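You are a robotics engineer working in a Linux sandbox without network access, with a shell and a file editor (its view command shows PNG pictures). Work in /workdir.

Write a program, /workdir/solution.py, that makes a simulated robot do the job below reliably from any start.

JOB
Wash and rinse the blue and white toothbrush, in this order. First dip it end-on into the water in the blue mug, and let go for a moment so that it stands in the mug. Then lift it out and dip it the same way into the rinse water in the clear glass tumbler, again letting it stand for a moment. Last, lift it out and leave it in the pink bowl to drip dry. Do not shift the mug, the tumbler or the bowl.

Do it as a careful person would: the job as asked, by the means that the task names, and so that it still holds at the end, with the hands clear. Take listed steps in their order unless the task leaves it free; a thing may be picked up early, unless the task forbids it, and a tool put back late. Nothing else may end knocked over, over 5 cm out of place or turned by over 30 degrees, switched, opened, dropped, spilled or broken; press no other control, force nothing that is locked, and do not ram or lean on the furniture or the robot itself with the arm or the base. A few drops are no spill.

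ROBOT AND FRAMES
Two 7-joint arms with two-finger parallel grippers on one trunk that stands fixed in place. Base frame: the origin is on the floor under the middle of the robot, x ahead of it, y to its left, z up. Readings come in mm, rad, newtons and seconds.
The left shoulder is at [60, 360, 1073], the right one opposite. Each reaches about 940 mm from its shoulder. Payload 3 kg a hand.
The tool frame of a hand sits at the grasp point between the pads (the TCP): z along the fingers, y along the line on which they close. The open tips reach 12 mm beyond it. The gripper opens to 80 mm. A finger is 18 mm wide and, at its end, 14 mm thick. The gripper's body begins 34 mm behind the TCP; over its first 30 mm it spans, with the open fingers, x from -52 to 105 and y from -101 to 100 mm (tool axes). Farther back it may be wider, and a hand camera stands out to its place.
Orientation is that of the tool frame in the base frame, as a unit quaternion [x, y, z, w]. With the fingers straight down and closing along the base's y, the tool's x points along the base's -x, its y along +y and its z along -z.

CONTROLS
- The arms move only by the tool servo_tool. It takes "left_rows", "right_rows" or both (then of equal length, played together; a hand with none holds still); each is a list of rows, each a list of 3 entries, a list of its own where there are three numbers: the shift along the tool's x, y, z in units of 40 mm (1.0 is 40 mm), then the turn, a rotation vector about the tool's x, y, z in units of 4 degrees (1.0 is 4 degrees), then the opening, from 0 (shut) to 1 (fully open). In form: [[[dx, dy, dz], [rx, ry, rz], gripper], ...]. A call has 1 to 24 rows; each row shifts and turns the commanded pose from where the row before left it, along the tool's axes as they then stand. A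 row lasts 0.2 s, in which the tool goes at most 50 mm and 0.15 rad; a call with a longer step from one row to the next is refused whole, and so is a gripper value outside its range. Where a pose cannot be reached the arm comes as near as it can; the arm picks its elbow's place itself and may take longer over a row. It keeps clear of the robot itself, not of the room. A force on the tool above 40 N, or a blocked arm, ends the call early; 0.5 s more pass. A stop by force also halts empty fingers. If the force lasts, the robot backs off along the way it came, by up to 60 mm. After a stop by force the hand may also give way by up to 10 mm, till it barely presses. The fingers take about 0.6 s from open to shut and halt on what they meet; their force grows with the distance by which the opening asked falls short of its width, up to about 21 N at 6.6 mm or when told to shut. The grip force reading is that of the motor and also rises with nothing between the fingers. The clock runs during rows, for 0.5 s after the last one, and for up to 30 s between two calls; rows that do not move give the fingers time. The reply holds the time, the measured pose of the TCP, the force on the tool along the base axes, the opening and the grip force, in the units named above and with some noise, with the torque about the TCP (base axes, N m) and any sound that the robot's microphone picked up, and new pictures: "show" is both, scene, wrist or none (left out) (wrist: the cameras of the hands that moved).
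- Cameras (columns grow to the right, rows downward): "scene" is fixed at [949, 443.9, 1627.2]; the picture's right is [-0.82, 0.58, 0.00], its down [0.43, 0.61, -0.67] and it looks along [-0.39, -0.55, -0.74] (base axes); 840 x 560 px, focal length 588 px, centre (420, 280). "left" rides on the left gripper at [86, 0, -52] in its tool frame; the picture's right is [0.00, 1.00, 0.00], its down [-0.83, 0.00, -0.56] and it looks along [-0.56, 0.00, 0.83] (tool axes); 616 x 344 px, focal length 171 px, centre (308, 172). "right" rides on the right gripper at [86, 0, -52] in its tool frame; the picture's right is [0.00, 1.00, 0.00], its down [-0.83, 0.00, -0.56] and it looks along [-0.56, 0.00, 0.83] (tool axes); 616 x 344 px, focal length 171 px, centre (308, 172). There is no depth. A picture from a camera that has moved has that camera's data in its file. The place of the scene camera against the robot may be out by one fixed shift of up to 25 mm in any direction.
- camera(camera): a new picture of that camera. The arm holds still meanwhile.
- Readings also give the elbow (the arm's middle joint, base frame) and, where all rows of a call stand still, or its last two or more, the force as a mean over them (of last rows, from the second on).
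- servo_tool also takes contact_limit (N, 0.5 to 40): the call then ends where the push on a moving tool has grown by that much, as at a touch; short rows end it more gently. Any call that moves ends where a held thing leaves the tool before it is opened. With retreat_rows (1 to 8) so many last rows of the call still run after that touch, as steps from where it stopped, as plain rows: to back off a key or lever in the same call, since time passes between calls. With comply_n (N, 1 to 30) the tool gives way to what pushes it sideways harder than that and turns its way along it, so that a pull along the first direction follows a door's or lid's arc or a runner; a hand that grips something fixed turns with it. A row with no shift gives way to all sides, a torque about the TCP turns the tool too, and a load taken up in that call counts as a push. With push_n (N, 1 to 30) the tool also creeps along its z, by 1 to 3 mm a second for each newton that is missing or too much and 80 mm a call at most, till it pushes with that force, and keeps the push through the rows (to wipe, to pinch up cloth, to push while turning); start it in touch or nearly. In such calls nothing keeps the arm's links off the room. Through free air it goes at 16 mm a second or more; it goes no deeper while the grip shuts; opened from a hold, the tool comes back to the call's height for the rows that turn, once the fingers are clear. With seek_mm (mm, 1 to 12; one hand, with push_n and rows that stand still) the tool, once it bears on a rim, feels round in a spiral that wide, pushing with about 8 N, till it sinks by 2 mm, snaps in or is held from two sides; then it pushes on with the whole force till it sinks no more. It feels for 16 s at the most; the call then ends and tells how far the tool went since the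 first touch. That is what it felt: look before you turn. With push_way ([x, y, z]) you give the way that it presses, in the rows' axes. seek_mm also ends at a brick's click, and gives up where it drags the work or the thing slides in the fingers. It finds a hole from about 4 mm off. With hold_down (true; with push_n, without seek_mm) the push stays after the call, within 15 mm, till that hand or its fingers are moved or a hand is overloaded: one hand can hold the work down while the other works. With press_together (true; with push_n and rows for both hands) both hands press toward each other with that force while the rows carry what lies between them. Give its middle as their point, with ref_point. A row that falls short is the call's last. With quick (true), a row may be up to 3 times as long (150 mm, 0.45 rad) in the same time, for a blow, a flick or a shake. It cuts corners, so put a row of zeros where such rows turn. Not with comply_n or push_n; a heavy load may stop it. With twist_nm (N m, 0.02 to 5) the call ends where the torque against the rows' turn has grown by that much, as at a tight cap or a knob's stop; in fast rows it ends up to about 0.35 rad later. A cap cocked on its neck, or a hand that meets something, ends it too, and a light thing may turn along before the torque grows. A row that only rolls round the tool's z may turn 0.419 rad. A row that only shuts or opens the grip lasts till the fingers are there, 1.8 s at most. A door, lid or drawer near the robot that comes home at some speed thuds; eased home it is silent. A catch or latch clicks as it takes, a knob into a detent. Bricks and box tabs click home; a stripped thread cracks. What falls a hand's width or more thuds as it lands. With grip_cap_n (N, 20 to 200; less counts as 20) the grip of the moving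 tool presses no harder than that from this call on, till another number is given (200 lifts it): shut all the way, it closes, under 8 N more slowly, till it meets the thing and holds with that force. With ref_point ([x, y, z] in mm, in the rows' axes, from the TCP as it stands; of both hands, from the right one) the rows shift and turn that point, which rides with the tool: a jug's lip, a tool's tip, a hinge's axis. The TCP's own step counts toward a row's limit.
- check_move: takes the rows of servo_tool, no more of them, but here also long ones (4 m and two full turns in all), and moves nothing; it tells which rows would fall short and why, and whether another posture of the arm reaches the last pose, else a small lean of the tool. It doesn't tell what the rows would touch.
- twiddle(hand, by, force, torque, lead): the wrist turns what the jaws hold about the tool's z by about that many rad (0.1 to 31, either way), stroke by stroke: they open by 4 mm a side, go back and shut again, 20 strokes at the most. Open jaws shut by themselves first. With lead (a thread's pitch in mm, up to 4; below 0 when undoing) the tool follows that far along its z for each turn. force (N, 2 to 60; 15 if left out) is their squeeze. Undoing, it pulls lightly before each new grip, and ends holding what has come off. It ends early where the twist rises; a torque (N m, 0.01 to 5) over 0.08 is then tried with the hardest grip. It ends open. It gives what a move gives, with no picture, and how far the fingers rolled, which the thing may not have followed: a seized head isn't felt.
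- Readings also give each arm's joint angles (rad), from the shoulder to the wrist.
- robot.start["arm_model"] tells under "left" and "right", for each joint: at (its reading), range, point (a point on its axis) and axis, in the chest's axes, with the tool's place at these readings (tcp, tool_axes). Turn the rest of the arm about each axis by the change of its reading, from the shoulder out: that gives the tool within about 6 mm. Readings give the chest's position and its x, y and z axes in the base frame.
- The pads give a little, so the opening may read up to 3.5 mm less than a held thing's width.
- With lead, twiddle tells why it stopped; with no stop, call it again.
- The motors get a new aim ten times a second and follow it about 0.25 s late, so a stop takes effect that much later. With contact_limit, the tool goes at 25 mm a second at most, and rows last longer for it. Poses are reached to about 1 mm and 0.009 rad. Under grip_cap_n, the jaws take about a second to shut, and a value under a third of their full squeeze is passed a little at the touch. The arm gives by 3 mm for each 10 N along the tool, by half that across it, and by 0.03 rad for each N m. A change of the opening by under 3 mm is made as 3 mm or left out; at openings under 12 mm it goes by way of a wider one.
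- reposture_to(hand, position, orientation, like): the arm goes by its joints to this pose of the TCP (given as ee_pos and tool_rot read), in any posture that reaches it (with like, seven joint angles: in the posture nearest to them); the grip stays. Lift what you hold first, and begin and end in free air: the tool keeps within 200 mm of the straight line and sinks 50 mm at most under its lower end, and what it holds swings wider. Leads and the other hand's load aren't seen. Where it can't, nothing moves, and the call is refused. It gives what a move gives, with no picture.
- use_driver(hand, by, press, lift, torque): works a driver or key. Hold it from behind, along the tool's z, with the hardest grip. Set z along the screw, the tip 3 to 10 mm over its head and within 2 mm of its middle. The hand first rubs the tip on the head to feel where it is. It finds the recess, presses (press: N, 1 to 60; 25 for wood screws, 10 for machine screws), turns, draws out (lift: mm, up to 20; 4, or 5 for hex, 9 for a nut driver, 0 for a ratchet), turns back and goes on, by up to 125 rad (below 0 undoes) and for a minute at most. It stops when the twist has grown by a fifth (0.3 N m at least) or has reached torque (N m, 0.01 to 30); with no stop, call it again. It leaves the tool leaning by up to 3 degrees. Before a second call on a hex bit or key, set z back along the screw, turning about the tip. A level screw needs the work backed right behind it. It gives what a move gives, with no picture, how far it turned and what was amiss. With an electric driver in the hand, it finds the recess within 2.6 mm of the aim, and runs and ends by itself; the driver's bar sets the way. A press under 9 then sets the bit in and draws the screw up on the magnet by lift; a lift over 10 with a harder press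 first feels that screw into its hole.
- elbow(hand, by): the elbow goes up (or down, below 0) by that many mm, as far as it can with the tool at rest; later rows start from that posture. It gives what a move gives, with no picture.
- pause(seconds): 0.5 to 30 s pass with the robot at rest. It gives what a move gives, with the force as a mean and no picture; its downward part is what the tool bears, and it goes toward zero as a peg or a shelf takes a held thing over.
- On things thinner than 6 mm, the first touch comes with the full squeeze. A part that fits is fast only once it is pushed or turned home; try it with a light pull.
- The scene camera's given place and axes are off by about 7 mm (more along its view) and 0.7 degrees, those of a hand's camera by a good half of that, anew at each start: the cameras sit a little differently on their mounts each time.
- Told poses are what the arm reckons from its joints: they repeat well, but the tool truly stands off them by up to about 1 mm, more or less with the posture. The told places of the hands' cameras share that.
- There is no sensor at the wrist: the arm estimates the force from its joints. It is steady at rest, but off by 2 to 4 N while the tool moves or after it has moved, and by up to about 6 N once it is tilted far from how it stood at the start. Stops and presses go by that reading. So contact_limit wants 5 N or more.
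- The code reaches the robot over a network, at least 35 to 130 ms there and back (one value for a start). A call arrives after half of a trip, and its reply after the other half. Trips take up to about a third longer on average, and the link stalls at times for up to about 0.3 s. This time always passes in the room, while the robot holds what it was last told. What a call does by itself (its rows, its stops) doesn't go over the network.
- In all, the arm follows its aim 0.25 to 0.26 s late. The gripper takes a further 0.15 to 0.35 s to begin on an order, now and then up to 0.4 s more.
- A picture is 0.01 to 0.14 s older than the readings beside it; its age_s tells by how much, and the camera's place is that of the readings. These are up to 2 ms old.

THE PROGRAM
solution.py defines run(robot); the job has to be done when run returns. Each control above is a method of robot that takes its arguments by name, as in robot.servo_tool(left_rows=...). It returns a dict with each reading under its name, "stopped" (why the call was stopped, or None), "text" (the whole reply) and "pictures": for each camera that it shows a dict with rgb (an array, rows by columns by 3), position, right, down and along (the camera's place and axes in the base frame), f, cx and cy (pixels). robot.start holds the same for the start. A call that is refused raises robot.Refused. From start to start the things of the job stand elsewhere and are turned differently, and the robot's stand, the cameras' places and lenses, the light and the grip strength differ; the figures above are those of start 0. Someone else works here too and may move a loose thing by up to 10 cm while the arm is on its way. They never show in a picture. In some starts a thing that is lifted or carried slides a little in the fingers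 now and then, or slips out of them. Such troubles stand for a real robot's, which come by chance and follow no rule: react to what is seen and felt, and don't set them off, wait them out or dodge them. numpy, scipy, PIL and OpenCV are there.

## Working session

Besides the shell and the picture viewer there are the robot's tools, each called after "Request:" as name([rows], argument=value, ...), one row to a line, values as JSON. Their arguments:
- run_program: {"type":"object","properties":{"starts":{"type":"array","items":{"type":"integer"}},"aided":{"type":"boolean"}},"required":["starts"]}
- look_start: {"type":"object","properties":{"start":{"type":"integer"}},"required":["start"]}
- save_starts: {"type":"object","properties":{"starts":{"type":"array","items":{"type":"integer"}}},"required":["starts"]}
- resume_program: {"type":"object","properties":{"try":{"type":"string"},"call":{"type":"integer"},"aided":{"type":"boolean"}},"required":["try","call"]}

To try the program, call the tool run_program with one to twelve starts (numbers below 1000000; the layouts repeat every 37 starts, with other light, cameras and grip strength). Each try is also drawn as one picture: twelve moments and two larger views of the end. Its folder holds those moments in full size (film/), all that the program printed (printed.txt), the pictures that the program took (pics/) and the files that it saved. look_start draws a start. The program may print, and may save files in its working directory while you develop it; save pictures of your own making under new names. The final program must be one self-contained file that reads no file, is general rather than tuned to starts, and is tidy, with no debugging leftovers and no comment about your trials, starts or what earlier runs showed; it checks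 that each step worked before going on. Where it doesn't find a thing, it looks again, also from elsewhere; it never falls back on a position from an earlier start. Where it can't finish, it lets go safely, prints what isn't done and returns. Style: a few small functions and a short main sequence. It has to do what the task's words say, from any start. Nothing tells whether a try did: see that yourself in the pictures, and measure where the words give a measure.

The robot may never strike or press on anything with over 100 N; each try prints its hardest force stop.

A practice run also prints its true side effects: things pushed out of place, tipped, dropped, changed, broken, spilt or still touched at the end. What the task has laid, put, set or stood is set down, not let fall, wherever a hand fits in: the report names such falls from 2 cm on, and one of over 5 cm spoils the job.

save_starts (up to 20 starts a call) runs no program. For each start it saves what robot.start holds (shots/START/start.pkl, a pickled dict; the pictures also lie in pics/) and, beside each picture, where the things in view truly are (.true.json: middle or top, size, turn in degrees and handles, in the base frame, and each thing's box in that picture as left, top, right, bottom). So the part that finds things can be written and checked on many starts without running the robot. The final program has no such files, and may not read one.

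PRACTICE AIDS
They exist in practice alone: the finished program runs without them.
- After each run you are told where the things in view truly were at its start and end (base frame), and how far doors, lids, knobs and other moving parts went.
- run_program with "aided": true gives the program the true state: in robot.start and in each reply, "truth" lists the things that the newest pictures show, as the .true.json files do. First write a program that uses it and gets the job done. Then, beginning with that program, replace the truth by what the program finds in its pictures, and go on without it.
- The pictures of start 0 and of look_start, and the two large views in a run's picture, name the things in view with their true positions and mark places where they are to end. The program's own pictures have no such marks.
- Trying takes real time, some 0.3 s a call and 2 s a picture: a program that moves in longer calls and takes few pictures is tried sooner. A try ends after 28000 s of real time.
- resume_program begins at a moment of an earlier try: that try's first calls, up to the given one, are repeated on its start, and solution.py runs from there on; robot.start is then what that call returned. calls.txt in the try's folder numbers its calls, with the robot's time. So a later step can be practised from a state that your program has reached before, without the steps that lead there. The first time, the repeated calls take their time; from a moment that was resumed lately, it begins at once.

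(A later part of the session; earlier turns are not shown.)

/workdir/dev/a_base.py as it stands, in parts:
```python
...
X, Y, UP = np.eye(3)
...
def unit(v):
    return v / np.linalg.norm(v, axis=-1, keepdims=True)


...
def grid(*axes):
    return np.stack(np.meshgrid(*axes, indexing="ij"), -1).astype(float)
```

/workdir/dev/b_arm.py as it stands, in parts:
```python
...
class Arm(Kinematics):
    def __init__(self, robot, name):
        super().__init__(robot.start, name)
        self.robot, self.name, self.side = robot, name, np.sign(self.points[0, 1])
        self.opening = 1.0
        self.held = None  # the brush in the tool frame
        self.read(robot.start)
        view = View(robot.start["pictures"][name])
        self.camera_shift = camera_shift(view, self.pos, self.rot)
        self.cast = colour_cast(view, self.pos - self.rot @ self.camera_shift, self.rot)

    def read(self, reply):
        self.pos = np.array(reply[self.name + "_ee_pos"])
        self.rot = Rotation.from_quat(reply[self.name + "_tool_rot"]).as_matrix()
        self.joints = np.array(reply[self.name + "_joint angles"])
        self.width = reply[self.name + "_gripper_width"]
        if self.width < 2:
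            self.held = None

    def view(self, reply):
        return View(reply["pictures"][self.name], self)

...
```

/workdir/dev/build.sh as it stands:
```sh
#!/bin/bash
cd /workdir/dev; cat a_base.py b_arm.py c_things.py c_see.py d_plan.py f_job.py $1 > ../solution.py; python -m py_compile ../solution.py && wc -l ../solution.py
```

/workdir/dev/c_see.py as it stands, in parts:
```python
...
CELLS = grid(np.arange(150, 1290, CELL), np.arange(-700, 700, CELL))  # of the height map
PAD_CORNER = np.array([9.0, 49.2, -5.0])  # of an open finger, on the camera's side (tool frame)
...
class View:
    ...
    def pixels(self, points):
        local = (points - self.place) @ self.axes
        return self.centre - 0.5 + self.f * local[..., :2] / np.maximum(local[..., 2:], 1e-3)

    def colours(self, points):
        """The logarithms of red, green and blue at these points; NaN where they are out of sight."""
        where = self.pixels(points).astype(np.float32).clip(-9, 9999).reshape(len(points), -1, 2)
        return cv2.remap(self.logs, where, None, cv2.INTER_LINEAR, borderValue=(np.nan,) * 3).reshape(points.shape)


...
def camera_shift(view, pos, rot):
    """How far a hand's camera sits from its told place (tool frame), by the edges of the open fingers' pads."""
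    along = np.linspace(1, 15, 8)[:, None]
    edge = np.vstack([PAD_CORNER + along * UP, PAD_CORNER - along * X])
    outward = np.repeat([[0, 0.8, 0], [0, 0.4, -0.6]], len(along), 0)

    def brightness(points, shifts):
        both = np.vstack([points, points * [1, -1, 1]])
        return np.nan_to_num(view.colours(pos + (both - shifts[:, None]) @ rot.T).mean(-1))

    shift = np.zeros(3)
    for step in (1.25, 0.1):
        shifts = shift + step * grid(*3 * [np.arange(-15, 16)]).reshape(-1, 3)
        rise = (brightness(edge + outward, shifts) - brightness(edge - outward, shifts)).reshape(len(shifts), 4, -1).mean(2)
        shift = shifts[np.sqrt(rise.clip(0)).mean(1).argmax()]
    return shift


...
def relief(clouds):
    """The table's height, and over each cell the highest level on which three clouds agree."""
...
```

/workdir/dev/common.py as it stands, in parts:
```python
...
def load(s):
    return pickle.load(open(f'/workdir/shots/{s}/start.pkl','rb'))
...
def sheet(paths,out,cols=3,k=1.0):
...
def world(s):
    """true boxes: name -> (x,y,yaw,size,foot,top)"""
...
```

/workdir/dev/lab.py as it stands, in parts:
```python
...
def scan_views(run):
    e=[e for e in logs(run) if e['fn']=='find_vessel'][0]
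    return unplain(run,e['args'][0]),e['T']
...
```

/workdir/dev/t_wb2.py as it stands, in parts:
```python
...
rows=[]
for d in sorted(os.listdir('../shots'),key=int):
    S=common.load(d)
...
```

View /workdir/dev/z.jpg

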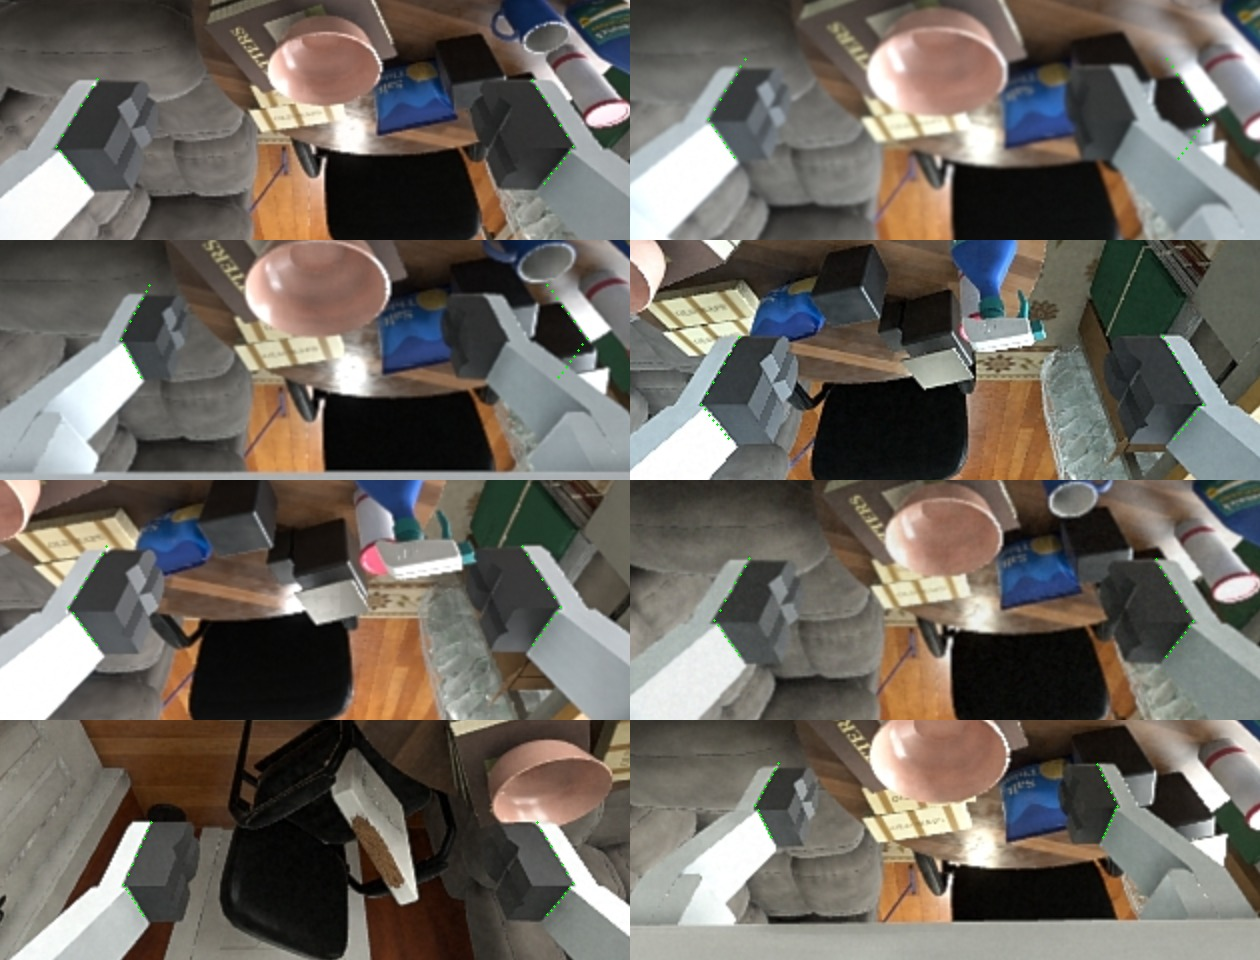

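```bash
cd /workdir/dev; cat > t_wb3.py <<'E'
from lab import *
def cs2(view, pos, rot):
    along = np.linspace(1, 15, 8)[:, None]
    edge = np.vstack([PAD_CORNER + along * UP, PAD_CORNER - along * X])
    outward = np.repeat([[0, 0.8, 0], [0, 0.4, -0.6]], len(along), 0)
    def brightness(points, shifts):
        both = np.vstack([points, points * [1, -1, 1]])
        return np.nan_to_num(view.colours(pos + (both - shifts[:, None]) @ rot.T).mean(-1))
    shift = np.zeros(3)
    for step in (1.25, 0.1):
        shifts = shift + step * grid(*3 * [np.arange(-15, 16)]).reshape(-1, 3)
        rise = brightness(edge + outward, shifts) - brightness(edge - outward, shifts)
        shift = shifts[np.log(rise.clip(0) + K).mean(1).argmax()]
    return shift, np.log(rise.clip(0) + K).mean(1).max()
K=float(sys.argv[1])
rows=[]
for d in sorted(os.listdir('../shots'),key=int):
    S=common.load(d)
    for h in ('left','right'):
        v=View(S['pictures'][h]); pos=np.array(S[h+'_ee_pos']); rot=Rotation.from_quat(S[h+'_tool_rot']).as_matrix()
        sh,sc=cs2(v,pos,rot); rows.append((d,h,sh,camera_shift(v,pos,rot),v,pos,rot,sc))
D=np.array([r[2]-r[3] for r in rows]); print(K,np.percentile(D,[2,10,50,90,98],axis=0).round(2), np.percentile([r[7] for r in rows],[0,1,2,10,50,100]).round(2))
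A=sorted(rows,key=lambda r:-np.linalg.norm(r[2]-r[3]))[:5]+sorted(rows,key=lambda r:r[7])[:3]+sorted(rows,key=lambda r:-np.linalg.norm(r[2]))[:2]; ims=[]
for d,h,sh,c,v,pos,rot,sc in A:
    print(d,h,sh.round(1),c.round(1),round(sc,2))
    al=np.linspace(0,15,8)[:,None]; e=np.vstack([PAD_CORNER+al*UP,PAD_CORNER-al*X]); e=np.vstack([e,e*[1,-1,1]])
    im=cv2.resize(v.rgb,None,fx=2,fy=2)
    for p in (v.pixels(pos+(e-sh)@rot.T)+.5)*2: cv2.circle(im,tuple(int(x) for x in p),1,(0,255,0),-1)
    ims.append(im[400:600,300:930])
common.sheet(ims,sys.argv[2],2)
E
OMP_NUM_THREADS=1 python t_wb3.py 0.05 z.jpg > /tmp/a.txt & OMP_NUM_THREADS=1 python t_wb3.py 0.15 z2.jpg > /tmp/b.txt; wait; cat /tmp/a.txt /tmp/b.txt
```

```text
0.05 [[ 0.   -0.1  -0.1 ]
 [ 0.    0.    0.  ]
 [ 0.1   0.    0.1 ]
 [ 0.2   0.    0.1 ]
 [ 0.32  0.1   0.2 ]] [-0.28 -0.2  -0.2  -0.16 -0.05  0.09]
361 right [ 7.7  0.8 -4.6] [-7.4 -7.6  3.8] -0.09
347 right [-0.4  0.6 -5.3] [-13.8  -7.9   3.6] -0.02
305 right [ 3.4  0.6 -6.4] [-8.6 -6.6  0.6] -0.14
351 right [-4.2  5.6  2.3] [-14.9  -2.3   8.8] -0.15
317 right [ 6.6  1.6 -7.7] [ 6.2  1.6 -7.8] -0.04
371 left [-0.6 -1.4  3.4] [-0.8 -1.4  3.2] -0.28
8 right [ 3.6 -0.1 -5.5] [ 3.4 -0.1 -5.6] -0.22
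7 left [-2.4  2.1  3.1] [-2.5  2.1  3. ] -0.21
343 right [-11.8  -0.5  13. ] [-12.   -0.5  13. ] 0.06
351 left [-6.4 -1.  13.8] [-6.4 -1.  13.8] 0.02
0.15 [[ 0.   -0.1  -0.1 ]
 [ 0.    0.    0.  ]
 [ 0.1   0.    0.  ]
 [ 0.2   0.    0.1 ]
 [ 0.32  0.1   0.2 ]] [-0.15 -0.09 -0.08 -0.04  0.05  0.18]
361 right [ 7.7  0.8 -4.6] [-7.4 -7.6  3.8] 0.01
347 right [-0.4  0.6 -5.3] [-13.8  -7.9   3.6] 0.08
305 right [ 3.4  0.6 -6.6] [-8.6 -6.6  0.6] -0.01
351 right [-4.2  5.6  2.2] [-14.9  -2.3   8.8] -0.04
317 right [ 6.6  1.6 -7.7] [ 6.2  1.6 -7.8] 0.06
371 left [-0.8 -1.4  3.4] [-0.8 -1.4  3.2] -0.15
8 right [ 3.6 -0.1 -5.5] [ 3.4 -0.1 -5.6] -0.1
7 left [-2.4  2.1  3.1] [-2.5  2.1  3. ] -0.09
343 right [-11.8  -0.5  13. ] [-12.   -0.5  13. ] 0.15
351 left [-6.4 -1.  13.8] [-6.4 -1.  13.8] 0.11
```

View /workdir/dev/z.jpg

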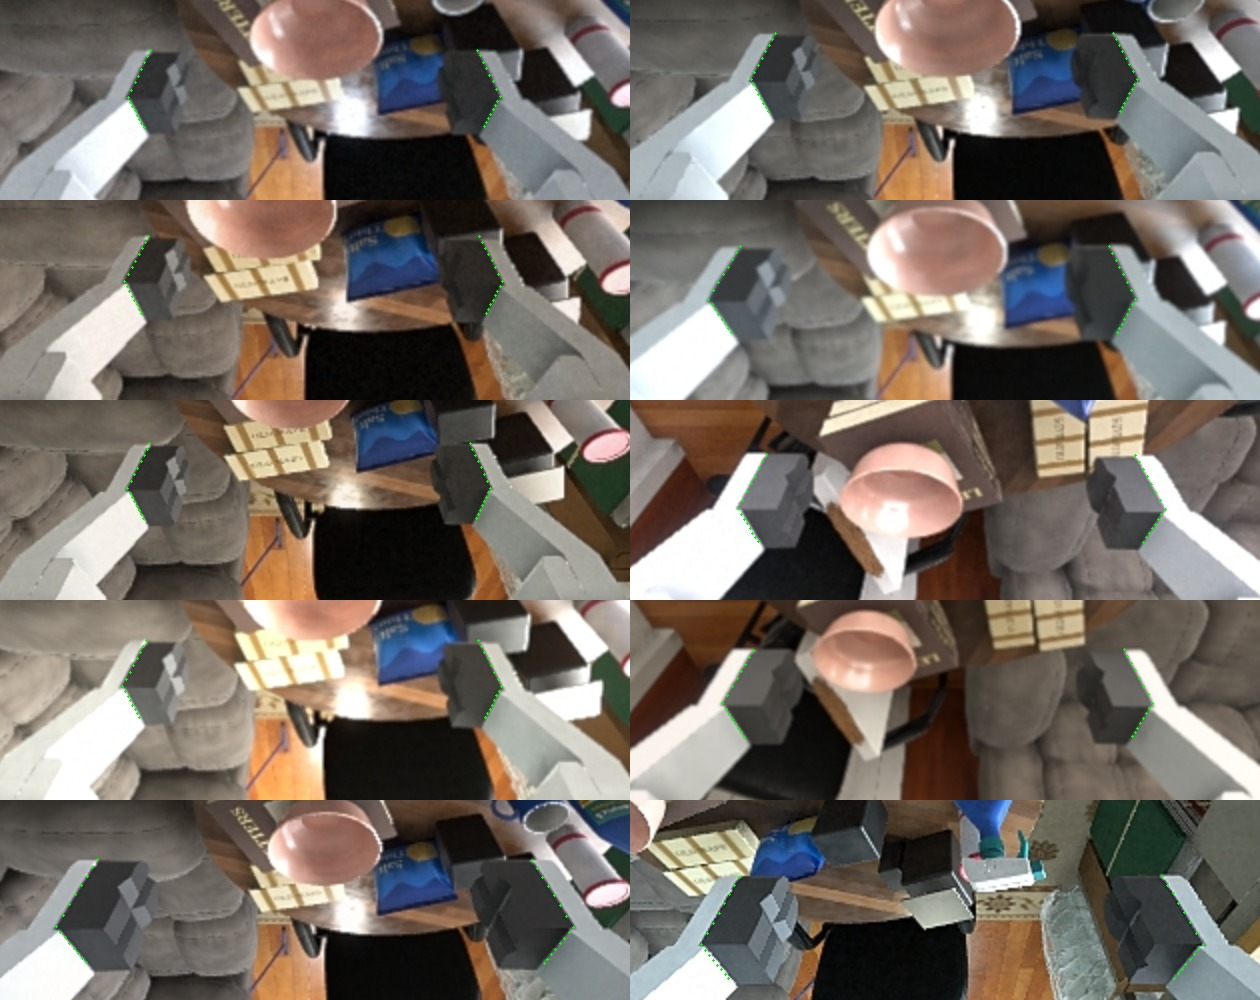

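```bash
cd /workdir/dev; python - <<'E'
s=open('c_see.py').read()
s=s.replace('''        rise = (brightness(edge + outward, shifts) - brightness(edge - outward, shifts)).reshape(len(shifts), 4, -1).mean(2)
        shift = shifts[np.sqrt(rise.clip(0)).mean(1).argmax()]
''','''        rise = brightness(edge + outward, shifts) - brightness(edge - outward, shifts)
        shift = shifts[np.log(rise.clip(0) + 0.05).mean(1).argmax()]
''')
open('c_see.py','w').write(s)
E
./build.sh z_dev.py
```

```text
1003 ../solution.py
```

Request:
run_program(starts=[120,124,126,127,128,129,130,131,133,134], aided=true)

```text
start 120: the program ran to its end; ended at 298 s after 110 calls; force stops 0; side effects: none; picture: runs/016_start120/film.png
truly, at the start (base frame, mm): toothbrush middle [656.0, 234.0, 758.0], turned -88.0 degrees; mug middle [660.0, 4.0, 797.0], turned 76.0 degrees; tumbler middle [754.0, 283.0, 796.0], turned -67.0 degrees; pink bowl middle [835.0, -230.0, 899.0], turned 90.0 degrees; book middle [850.0, -262.0, 842.0], turned 114.0 degrees; spray bottle trigger middle [857.0, 349.0, 975.0], turned to -0.0 degrees (shut 0.0, open 20.0)
truly, at the end (base frame, mm): toothbrush middle [796.0, -218.0, 922.0], turned -19.0 degrees; mug middle [660.0, 4.0, 797.0], turned 76.0 degrees; tumbler middle [754.0, 283.0, 796.0], turned -67.0 degrees; pink bowl middle [835.0, -230.0, 899.0], turned 90.0 degrees
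truly, parts that move: spray bottle trigger turns from 0 (shut) to 20 (open) degrees: -0 at the start, -0 to -0 on the way, -0 at the end; dial scale pan slides from -2 (shut) to 20 (open) mm: -0 at the start, -0 to -0 on the way, -0 at the end
19 ERR /pick/grasp 3 0.49 [27. 91.  2.] [28. 91.  2.]
On the way to the mug: the brush has moved.
79 ERR /put 1 0.86 [-2.  8.  9.] [ 1. -8.  5.]
surv pick!21 glan pick hand put pick put pick put with

start 124: the program ran to its end; ended at 256 s after 95 calls; force stops 0; side effects: none; picture: runs/016_start124/film.png
truly, at the start (base frame, mm): toothbrush middle [599.0, 113.0, 758.0], turned -60.0 degrees; mug middle [814.0, 134.0, 797.0], turned 26.0 degrees; tumbler middle [749.0, 274.0, 796.0], turned -13.0 degrees; pink bowl middle [835.0, -230.0, 899.0], turned 90.0 degrees
truly, at the end (base frame, mm): toothbrush middle [795.0, -227.0, 923.0], turned -16.0 degrees; mug middle [816.0, 134.0, 797.0], turned 25.0 degrees; tumbler middle [749.0, 274.0, 796.0], turned -14.0 degrees; pink bowl middle [835.0, -230.0, 899.0], turned 90.0 degrees
truly, parts that move: spray bottle trigger turns from 0 (shut) to 20 (open) degrees: -0 at the start, -0 to -0 on the way, -0 at the end; dial scale pan slides from -2 (shut) to 20 (open) mm: -0 at the start, -0 to -0 on the way, -0 at the end
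61 MOVED mug [814.0, 134.0, 797.0] [816.0, 134.0, 798.0]
surv pick hand put pick put pick put with

start 126: the program did not end by itself; ended at 25 s after 12 calls; force stops 0; side effects: none; picture: runs/016_start126/film.png
truly, at the start (base frame, mm): toothbrush middle [588.0, 26.0, 758.0], turned -96.0 degrees; mug middle [680.0, 189.0, 797.0], turned -73.0 degrees; tumbler middle [775.0, 57.0, 796.0], turned -97.0 degrees; pink bowl middle [835.0, -230.0, 899.0], turned 90.0 degrees; spray bottle trigger middle [857.0, 350.0, 975.0], turned to -0.0 degrees (shut 0.0, open 20.0); spray bottle middle [870.0, 315.0, 885.0], turned -70.0 degrees
truly, at the end (base frame, mm): toothbrush middle [588.0, 26.0, 758.0], turned -96.0 degrees; mug middle [680.0, 189.0, 797.0], turned -73.0 degrees; tumbler middle [775.0, 57.0, 796.0], turned -97.0 degrees; pink bowl middle [835.0, -230.0, 899.0], turned 90.0 degrees; spray bottle trigger middle [857.0, 350.0, 975.0], turned to -0.0 degrees (shut 0.0, open 20.0); spray bottle middle [870.0, 315.0, 885.0], turned -70.0 degrees; book middle [850.0, -262.0, 842.0], turned 114.0 degrees; lid middle [1015.0, 315.0, 891.0], turned 110.0 degrees; book middle [850.0, -266.0, 805.0], turned 111.0 degrees; book middle [850.0, -270.0, 768.0], turned 108.0 degrees; wipes canister middle [1015.0, 315.0, 821.0], turned 110.0 degrees
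truly, parts that move: spray bottle trigger turns from 0 (shut) to 20 (open) degrees: -0 at the start, -0 to -0 on the way, -0 at the end

start 127: the program ran to its end; ended at 264 s after 95 calls; force stops 0; side effects: none; picture: runs/016_start127/film.png
truly, at the start (base frame, mm): toothbrush middle [589.0, -119.0, 758.0], turned -62.0 degrees; mug middle [819.0, 94.0, 797.0], turned 79.0 degrees; tumbler middle [620.0, 121.0, 796.0], turned -43.0 degrees; pink bowl middle [835.0, -230.0, 899.0], turned 90.0 degrees; book middle [850.0, -262.0, 842.0], turned 114.0 degrees; spray bottle trigger middle [857.0, 349.0, 975.0], turned to -0.0 degrees (shut 0.0, open 20.0); book middle [850.0, -266.0, 805.0], turned 111.0 degrees
truly, at the end (base frame, mm): toothbrush middle [797.0, -222.0, 922.0], turned -19.0 degrees; mug middle [822.0, 92.0, 797.0], turned 77.0 degrees; tumbler middle [620.0, 121.0, 796.0], turned -43.0 degrees; pink bowl middle [835.0, -230.0, 899.0], turned 90.0 degrees
truly, parts that move: spray bottle trigger turns from 0 (shut) to 20 (open) degrees: -0 at the start, -0 to -0 on the way, -0 at the end
61 MOVED mug [819.0, 94.0, 797.0] [821.0, 93.0, 798.0]
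surv pick hand put pick put pick put with

start 128: the program ran to its end; ended at 269 s after 98 calls; force stops 0; side effects: none; picture: runs/016_start128/film.png
truly, at the start (base frame, mm): toothbrush middle [659.0, 4.0, 758.0], turned 163.0 degrees; mug middle [839.0, 17.0, 797.0], turned 149.0 degrees; tumbler middle [745.0, 263.0, 796.0], turned -173.0 degrees; pink bowl middle [835.0, -230.0, 899.0], turned 90.0 degrees; book middle [850.0, -262.0, 842.0], turned 114.0 degrees; spray bottle trigger middle [857.0, 349.0, 975.0], turned to -0.0 degrees (shut 0.0, open 20.0)
truly, at the end (base frame, mm): toothbrush middle [795.0, -222.0, 921.0], turned -21.0 degrees; mug middle [839.0, 17.0, 797.0], turned 149.0 degrees; tumbler middle [745.0, 263.0, 796.0], turned -173.0 degrees; pink bowl middle [835.0, -230.0, 899.0], turned 90.0 degrees
truly, parts that move: spray bottle trigger turns from 0 (shut) to 20 (open) degrees: -0 at the start, -0 to -0 on the way, -0 at the end; dial scale pan slides from -2 (shut) to 20 (open) mm: -0 at the start, -0 to -0 on the way, -0 at the end
12 ERR find_vessel pink bowl [-7.2  1.4  5.1]
88 ERR find_rim pink bowl [-4.8  1.4  5.1]
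surv pick hand put pick put pick put with

start 129: the program ran to its end; ended at 291 s after 112 calls; force stops 0; side effects: none; picture: runs/016_start129/film.png
truly, at the start (base frame, mm): toothbrush middle [654.0, 98.0, 758.0], turned -91.0 degrees; mug middle [640.0, -119.0, 797.0], turned -93.0 degrees; tumbler middle [769.0, 128.0, 796.0], turned 102.0 degrees; pink bowl middle [835.0, -230.0, 899.0], turned 90.0 degrees; book middle [850.0, -262.0, 842.0], turned 114.0 degrees; spray bottle trigger middle [857.0, 349.0, 975.0], turned to -0.0 degrees (shut 0.0, open 20.0)
truly, at the end (base frame, mm): toothbrush middle [819.0, -194.0, 920.0], turned -63.0 degrees; mug middle [640.0, -119.0, 797.0], turned -94.0 degrees; tumbler middle [769.0, 128.0, 796.0], turned 102.0 degrees; pink bowl middle [835.0, -230.0, 899.0], turned 90.0 degrees
truly, parts that move: spray bottle trigger turns from 0 (shut) to 20 (open) degrees: -0 at the start, -0 to -0 on the way, -0 at the end
On the way to the mug: the fingers have missed the brush.
surv pick!26 glan pick hand put pick put pick put with

start 130: the program did not end by itself; ended at 26 s after 12 calls; force stops 0; side effects: none; picture: runs/016_start130/film.png
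truly, at the start (base frame, mm): toothbrush middle [615.0, -124.0, 758.0], turned -126.0 degrees; mug middle [841.0, 60.0, 797.0], turned 125.0 degrees; tumbler middle [670.0, 280.0, 796.0], turned -16.0 degrees; pink bowl middle [835.0, -180.0, 899.0], turned 90.0 degrees; book middle [850.0, -212.0, 842.0], turned 114.0 degrees; book middle [850.0, -216.0, 805.0], turned 111.0 degrees
truly, at the end (base frame, mm): toothbrush middle [615.0, -124.0, 758.0], turned -126.0 degrees; mug middle [841.0, 60.0, 797.0], turned 125.0 degrees; tumbler middle [670.0, 280.0, 796.0], turned -16.0 degrees; pink bowl middle [835.0, -180.0, 899.0], turned 90.0 degrees; spray bottle trigger middle [857.0, 400.0, 975.0], turned to -0.0 degrees (shut 0.0, open 20.0); book middle [850.0, -212.0, 842.0], turned 114.0 degrees; spray bottle middle [870.0, 365.0, 885.0], turned -70.0 degrees; book middle [850.0, -216.0, 805.0], turned 111.0 degrees; lid middle [1015.0, 365.0, 891.0], turned 110.0 degrees; book middle [850.0, -220.0, 768.0], turned 108.0 degrees; wipes canister middle [1015.0, 365.0, 821.0], turned 110.0 degrees
truly, parts that move: spray bottle trigger turns from 0 (shut) to 20 (open) degrees: -0 at the start, -0 to -0 on the way, -0 at the end

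start 131: the program ran to its end; ended at 265 s after 97 calls; force stops 0; side effects: none; picture: runs/016_start131/film.png
truly, at the start (base frame, mm): toothbrush middle [611.0, -45.0, 758.0], turned 85.0 degrees; mug middle [756.0, 69.0, 797.0], turned -95.0 degrees; tumbler middle [746.0, 271.0, 796.0], turned -98.0 degrees; pink bowl middle [835.0, -180.0, 899.0], turned 90.0 degrees; spray bottle trigger middle [857.0, 399.0, 975.0], turned to -0.0 degrees (shut 0.0, open 20.0)
truly, at the end (base frame, mm): toothbrush middle [797.0, -173.0, 922.0], turned -2.0 degrees; mug middle [756.0, 69.0, 797.0], turned -95.0 degrees; tumbler middle [746.0, 271.0, 796.0], turned -98.0 degrees; pink bowl middle [835.0, -180.0, 899.0], turned 90.0 degrees
truly, parts that move: spray bottle trigger turns from 0 (shut) to 20 (open) degrees: -0 at the start, -0 to -0 on the way, -0 at the end; dial scale pan slides from -2 (shut) to 20 (open) mm: -0 at the start, -0 to -0 on the way, -0 at the end
surv pick hand put pick put pick put with

start 133: the program ran to its end; ended at 302 s after 113 calls; force stops 0; side effects: none; picture: runs/016_start133/film.png
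truly, at the start (base frame, mm): toothbrush middle [618.0, -148.0, 758.0], turned 83.0 degrees; mug middle [765.0, 13.0, 797.0], turned -89.0 degrees; tumbler middle [705.0, 151.0, 796.0], turned 146.0 degrees; pink bowl middle [835.0, -280.0, 899.0], turned 90.0 degrees; spray bottle trigger middle [857.0, 300.0, 975.0], turned to -0.0 degrees (shut 0.0, open 20.0)
truly, at the end (base frame, mm): toothbrush middle [807.0, -254.0, 922.0], turned -42.0 degrees; mug middle [765.0, 13.0, 797.0], turned -89.0 degrees; tumbler middle [705.0, 151.0, 796.0], turned 146.0 degrees; pink bowl middle [835.0, -280.0, 899.0], turned 90.0 degrees
truly, parts that move: spray bottle trigger turns from 0 (shut) to 20 (open) degrees: -0 at the start, -0 to -0 on the way, -0 at the end
25 STOP /pick stopped in row 12 (left hand): the held thing left the tool; the commanded pose 
On the way to the mug: the brush has slipped out of the fingers.
surv pick!25 glan pick hand put pick put pick put with

start 134: the program ran to its end; ended at 275 s after 97 calls; force stops 0; side effects: none; picture: runs/016_start134/film.png
truly, at the start (base frame, mm): toothbrush middle [621.0, 17.0, 758.0], turned 110.0 degrees; mug middle [796.0, 130.0, 797.0], turned -151.0 degrees; tumbler middle [702.0, 256.0, 796.0], turned -17.0 degrees; pink bowl middle [835.0, -230.0, 899.0], turned 90.0 degrees; spray bottle trigger middle [857.0, 350.0, 975.0], turned to -0.0 degrees (shut 0.0, open 20.0)
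truly, at the end (base frame, mm): toothbrush middle [795.0, -221.0, 921.0], turned -20.0 degrees; mug middle [796.0, 130.0, 797.0], turned -151.0 degrees; tumbler middle [702.0, 256.0, 796.0], turned -17.0 degrees; pink bowl middle [835.0, -230.0, 899.0], turned 90.0 degrees
truly, parts that move: spray bottle trigger turns from 0 (shut) to 20 (open) degrees: -0 at the start, -0 to -0 on the way, -0 at the end; dial scale pan slides from -2 (shut) to 20 (open) mm: -0 at the start, -0 to -0 on the way, -0 at the end
surv pick hand put pick put pick put with
```

```bash
cd /workdir/runs; for r in 016_start126 016_start130; do ls -la --time-style=full-iso $r | head -20; cat $r/printed.txt | tail -20; tail -3 $r/calls.txt; ls --time-style=full-iso -l $r/pics | tail -2; done; free -m; cat /sys/fs/cgroup/memory.max /sys/fs/cgroup/memory.peak /sys/fs/cgroup/memory.events 2>/dev/null; dmesg 2>/dev/null | tail -5; ps aux --sort=-rss | head -5; df -h /workdir /tmp
```

```text
total 1304
drwxr-xr-x  4 agent agent    4096 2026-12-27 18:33:29.266736794 +0000 .
drwxr-xr-x 60 agent agent    4096 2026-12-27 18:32:08.646736794 +0000 ..
-rw-r--r--  1 agent agent     240 1970-01-01 00:00:00.000000000 +0000 calls.txt
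drwxr-xr-x  2 agent agent    4096 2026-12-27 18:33:29.082736794 +0000 film
-rw-r--r--  1 agent agent 1260243 1970-01-01 00:00:00.000000000 +0000 film.png
drwxr-xr-x  2 agent agent    4096 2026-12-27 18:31:50.603220048 +0000 pics
-rw-r--r--  1 agent agent       0 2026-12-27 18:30:46.356880624 +0000 printed.txt
-rw-r--r--  1 agent agent   50265 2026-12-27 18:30:45.948874225 +0000 solution.py
10 22.2 s servo_tool
11 23.8 s servo_tool
12 25.4 s servo_tool
-rw-r--r-- 1 agent agent    196 1970-01-01 00:00:00.000000000 +0000 016_right.json
-rw-r--r-- 1 agent agent 353738 1970-01-01 00:00:00.000000000 +0000 016_right.png
total 1248
drwxr-xr-x  4 agent agent    4096 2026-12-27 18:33:20.722736794 +0000 .
drwxr-xr-x 60 agent agent    4096 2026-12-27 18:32:08.646736794 +0000 ..
-rw-r--r--  1 agent agent     240 1970-01-01 00:00:00.000000000 +0000 calls.txt
drwxr-xr-x  2 agent agent    4096 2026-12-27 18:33:20.494736794 +0000 film
-rw-r--r--  1 agent agent 1202562 1970-01-01 00:00:00.000000000 +0000 film.png
drwxr-xr-x  2 agent agent    4096 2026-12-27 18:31:52.858736794 +0000 pics
-rw-r--r--  1 agent agent       0 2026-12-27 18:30:46.014736794 +0000 printed.txt
-rw-r--r--  1 agent agent   50265 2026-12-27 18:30:45.587170897 +0000 solution.py
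10 23.0 s servo_tool
11 24.6 s servo_tool
12 26.4 s servo_tool
-rw-r--r-- 1 agent agent    195 1970-01-01 00:00:00.000000000 +0000 016_right.json
-rw-r--r-- 1 agent agent 348282 1970-01-01 00:00:00.000000000 +0000 016_right.png
               total        used        free      shared  buff/cache   available
Mem:            3984         225        3860          13          45        3759
Swap:              0           0           0
USER       PID %CPU %MEM    VSZ   RSS TTY      STAT START   TIME COMMAND
root         1  0.2  0.2  62472 11488 ?        S<Ll 12:52   0:51 /process_api --firecracker-init --addr 0.0.0.0:2024 --max-ws-buffer-size 32768 --block-local-connections --log-vsock-port 5002 --control-vsock-port 5001 --listen-vsock-port 2024 --tcp-readiness-only --auth-required
agent     5807  0.0  0.1   7112  4224 ?        R    18:55   0:00 ps aux --sort=-rss
agent      441  0.0  0.0   5988  3284 ?        Ss   12:52   0:00 bash /dev/fd/3
Filesystem      Size  Used Avail Use% Mounted on
/dev/vda        252G  3.6G   78G   5% /
/dev/vda        252G  3.6G   78G   5% /
```

```bash
cd /workdir/dev; cat > t_sg.py <<'E'
from lab import *
import warnings; warnings.simplefilter('ignore')
cv2.setNumThreads(1)
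def cloud2(a,b,mode,strip):
    if (b.place - a.place) @ a.axes[:, 0] < 0: a, b = b, a
    base, right = np.linalg.norm(b.place - a.place), unit(b.place - a.place)
    down, f, reach = unit(np.cross(a.axes[:, 2], right)), 1.5 * a.f, 144
    rays = np.cross(right, down) + grid(np.arange(-255, 225), np.arange(-450 - reach, 450)) @ [down, right] / f
    pair = [cv2.remap(view.rgb, view.pixels(view.place + 1000 * rays).astype(np.float32), None, cv2.INTER_LINEAR) for view in (a, b)]
    matcher = cv2.StereoSGBM_create(0, reach, 5, P1=600, P2=3600, disp12MaxDiff=1, uniquenessRatio=10, speckleWindowSize=150, speckleRange=1, mode=mode)
    parallax = np.vstack([matcher.compute(*(im[t:t+strip] for im in pair)) for t in range(0,480,strip)]) / 16
    seen = parallax > f * base / 750
    return (a.place + rays[seen] * (f * base / parallax[seen])[:, None]).astype('f4')
def trueH(s):
    H=np.full(CELLS.shape[:2],750.)
    for n,(x,y,yaw,a,c,top) in common.world(s).items():
        if n=='brush': continue
        d=CELLS-[x,y]
        if yaw is None or n=='wipes': m=np.linalg.norm(d,axis=-1)<a/2
        else:
            u=np.array([np.cos(np.radians(yaw)),np.sin(np.radians(yaw))]); m=(abs(d@u)<a/2)&(abs(d@[-u[1],u[0]])<c/2)
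        H[m]=np.maximum(H[m],top)
    return H
ims=[]
for run in sys.argv[2:]:
    V,T=scan_views(run); rows=[V[i:i+3] for i in range(0,len(V),3)]; H=trueH(int(run.split('start')[1]))
    def col(h): return cv2.applyColorMap(np.clip((h-700)*.7,0,255).astype('u1')[::-1,::-1],cv2.COLORMAP_JET)[...,::-1]
    ims.append(col(H))
    for name,mode,strip in (('HH',cv2.STEREO_SGBM_MODE_HH,480),('HH120',cv2.STEREO_SGBM_MODE_HH,120),('SGBM',cv2.STEREO_SGBM_MODE_SGBM,480),('3WAY',cv2.STEREO_SGBM_MODE_SGBM_3WAY,480)):
        t=time.process_time(); table,h=relief([cloud2(*p,mode,strip) for row in rows for p in zip(row,row[1:])]); t=time.process_time()-t
        hs=np.where(h>table+55,h,ndimage.grey_opening(h,5)); hs=np.where(hs>table+25,hs,table)
        near=(np.linalg.norm(CELLS-[850,50],axis=-1)<400)
        ghost=(hs>ndimage.maximum_filter(H,9)+25)&near; miss=(ndimage.maximum_filter(hs,5)<ndimage.minimum_filter(H,3)-30)&(CELLS[...,0]<960)
        print(run,name,'table %.1f ghost %d miss %d cpu %.0f'%(table,ghost.sum(),miss.sum(),t),flush=True); ims.append(col(h))
common.sheet(ims,sys.argv[1],5,1.5)
E
OMP_NUM_THREADS=1 python t_sg.py z.jpg 016_start124 016_start128 011_start118 011_start132 > /tmp/a.txt & OMP_NUM_THREADS=1 python t_sg.py z2.jpg 016_start120 016_start133 011_start121 011_start114 > /tmp/b.txt; wait; cat /tmp/a.txt /tmp/b.txt
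```

```text
016_start124 HH table 749.5 ghost 336 miss 20 cpu 17
016_start124 HH120 table 749.4 ghost 318 miss 12 cpu 18
016_start124 SGBM table 756.2 ghost 185 miss 12 cpu 13
016_start124 3WAY table 752.6 ghost 562 miss 1 cpu 7
016_start128 HH table 752.2 ghost 548 miss 40 cpu 16
016_start128 HH120 table 752.1 ghost 516 miss 40 cpu 14
016_start128 SGBM table 758.4 ghost 520 miss 24 cpu 10
016_start128 3WAY table 755.1 ghost 437 miss 20 cpu 7
011_start118 HH table 750.2 ghost 607 miss 48 cpu 14
011_start118 HH120 table 750.2 ghost 611 miss 53 cpu 17
011_start118 SGBM table 755.0 ghost 1024 miss 30 cpu 10
011_start118 3WAY table 752.3 ghost 715 miss 8 cpu 7
011_start132 HH table 747.2 ghost 93 miss 9 cpu 16
011_start132 HH120 table 747.2 ghost 89 miss 7 cpu 17
011_start132 SGBM table 753.1 ghost 277 miss 4 cpu 10
011_start132 3WAY table 749.6 ghost 157 miss 2 cpu 7
016_start120 HH table 750.2 ghost 501 miss 24 cpu 16
016_start120 HH120 table 750.2 ghost 451 miss 39 cpu 18
016_start120 SGBM table 756.3 ghost 636 miss 9 cpu 13
016_start120 3WAY table 752.7 ghost 1135 miss 14 cpu 7
016_start133 HH table 748.5 ghost 69 miss 17 cpu 17
016_start133 HH120 table 748.5 ghost 75 miss 17 cpu 16
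016_start133 SGBM table 754.4 ghost 253 miss 9 cpu 9
016_start133 3WAY table 751.0 ghost 149 miss 1 cpu 7
011_start121 HH table 751.6 ghost 803 miss 2 cpu 14
011_start121 HH120 table 751.7 ghost 803 miss 13 cpu 14
011_start121 SGBM table 758.5 ghost 1095 miss 6 cpu 9
011_start121 3WAY table 755.3 ghost 798 miss 2 cpu 8
011_start114 HH table 747.6 ghost 144 miss 20 cpu 17
011_start114 HH120 table 747.7 ghost 148 miss 22 cpu 16
011_start114 SGBM table 753.5 ghost 350 miss 23 cpu 9
011_start114 3WAY table 750.2 ghost 298 miss 9 cpu 8
```

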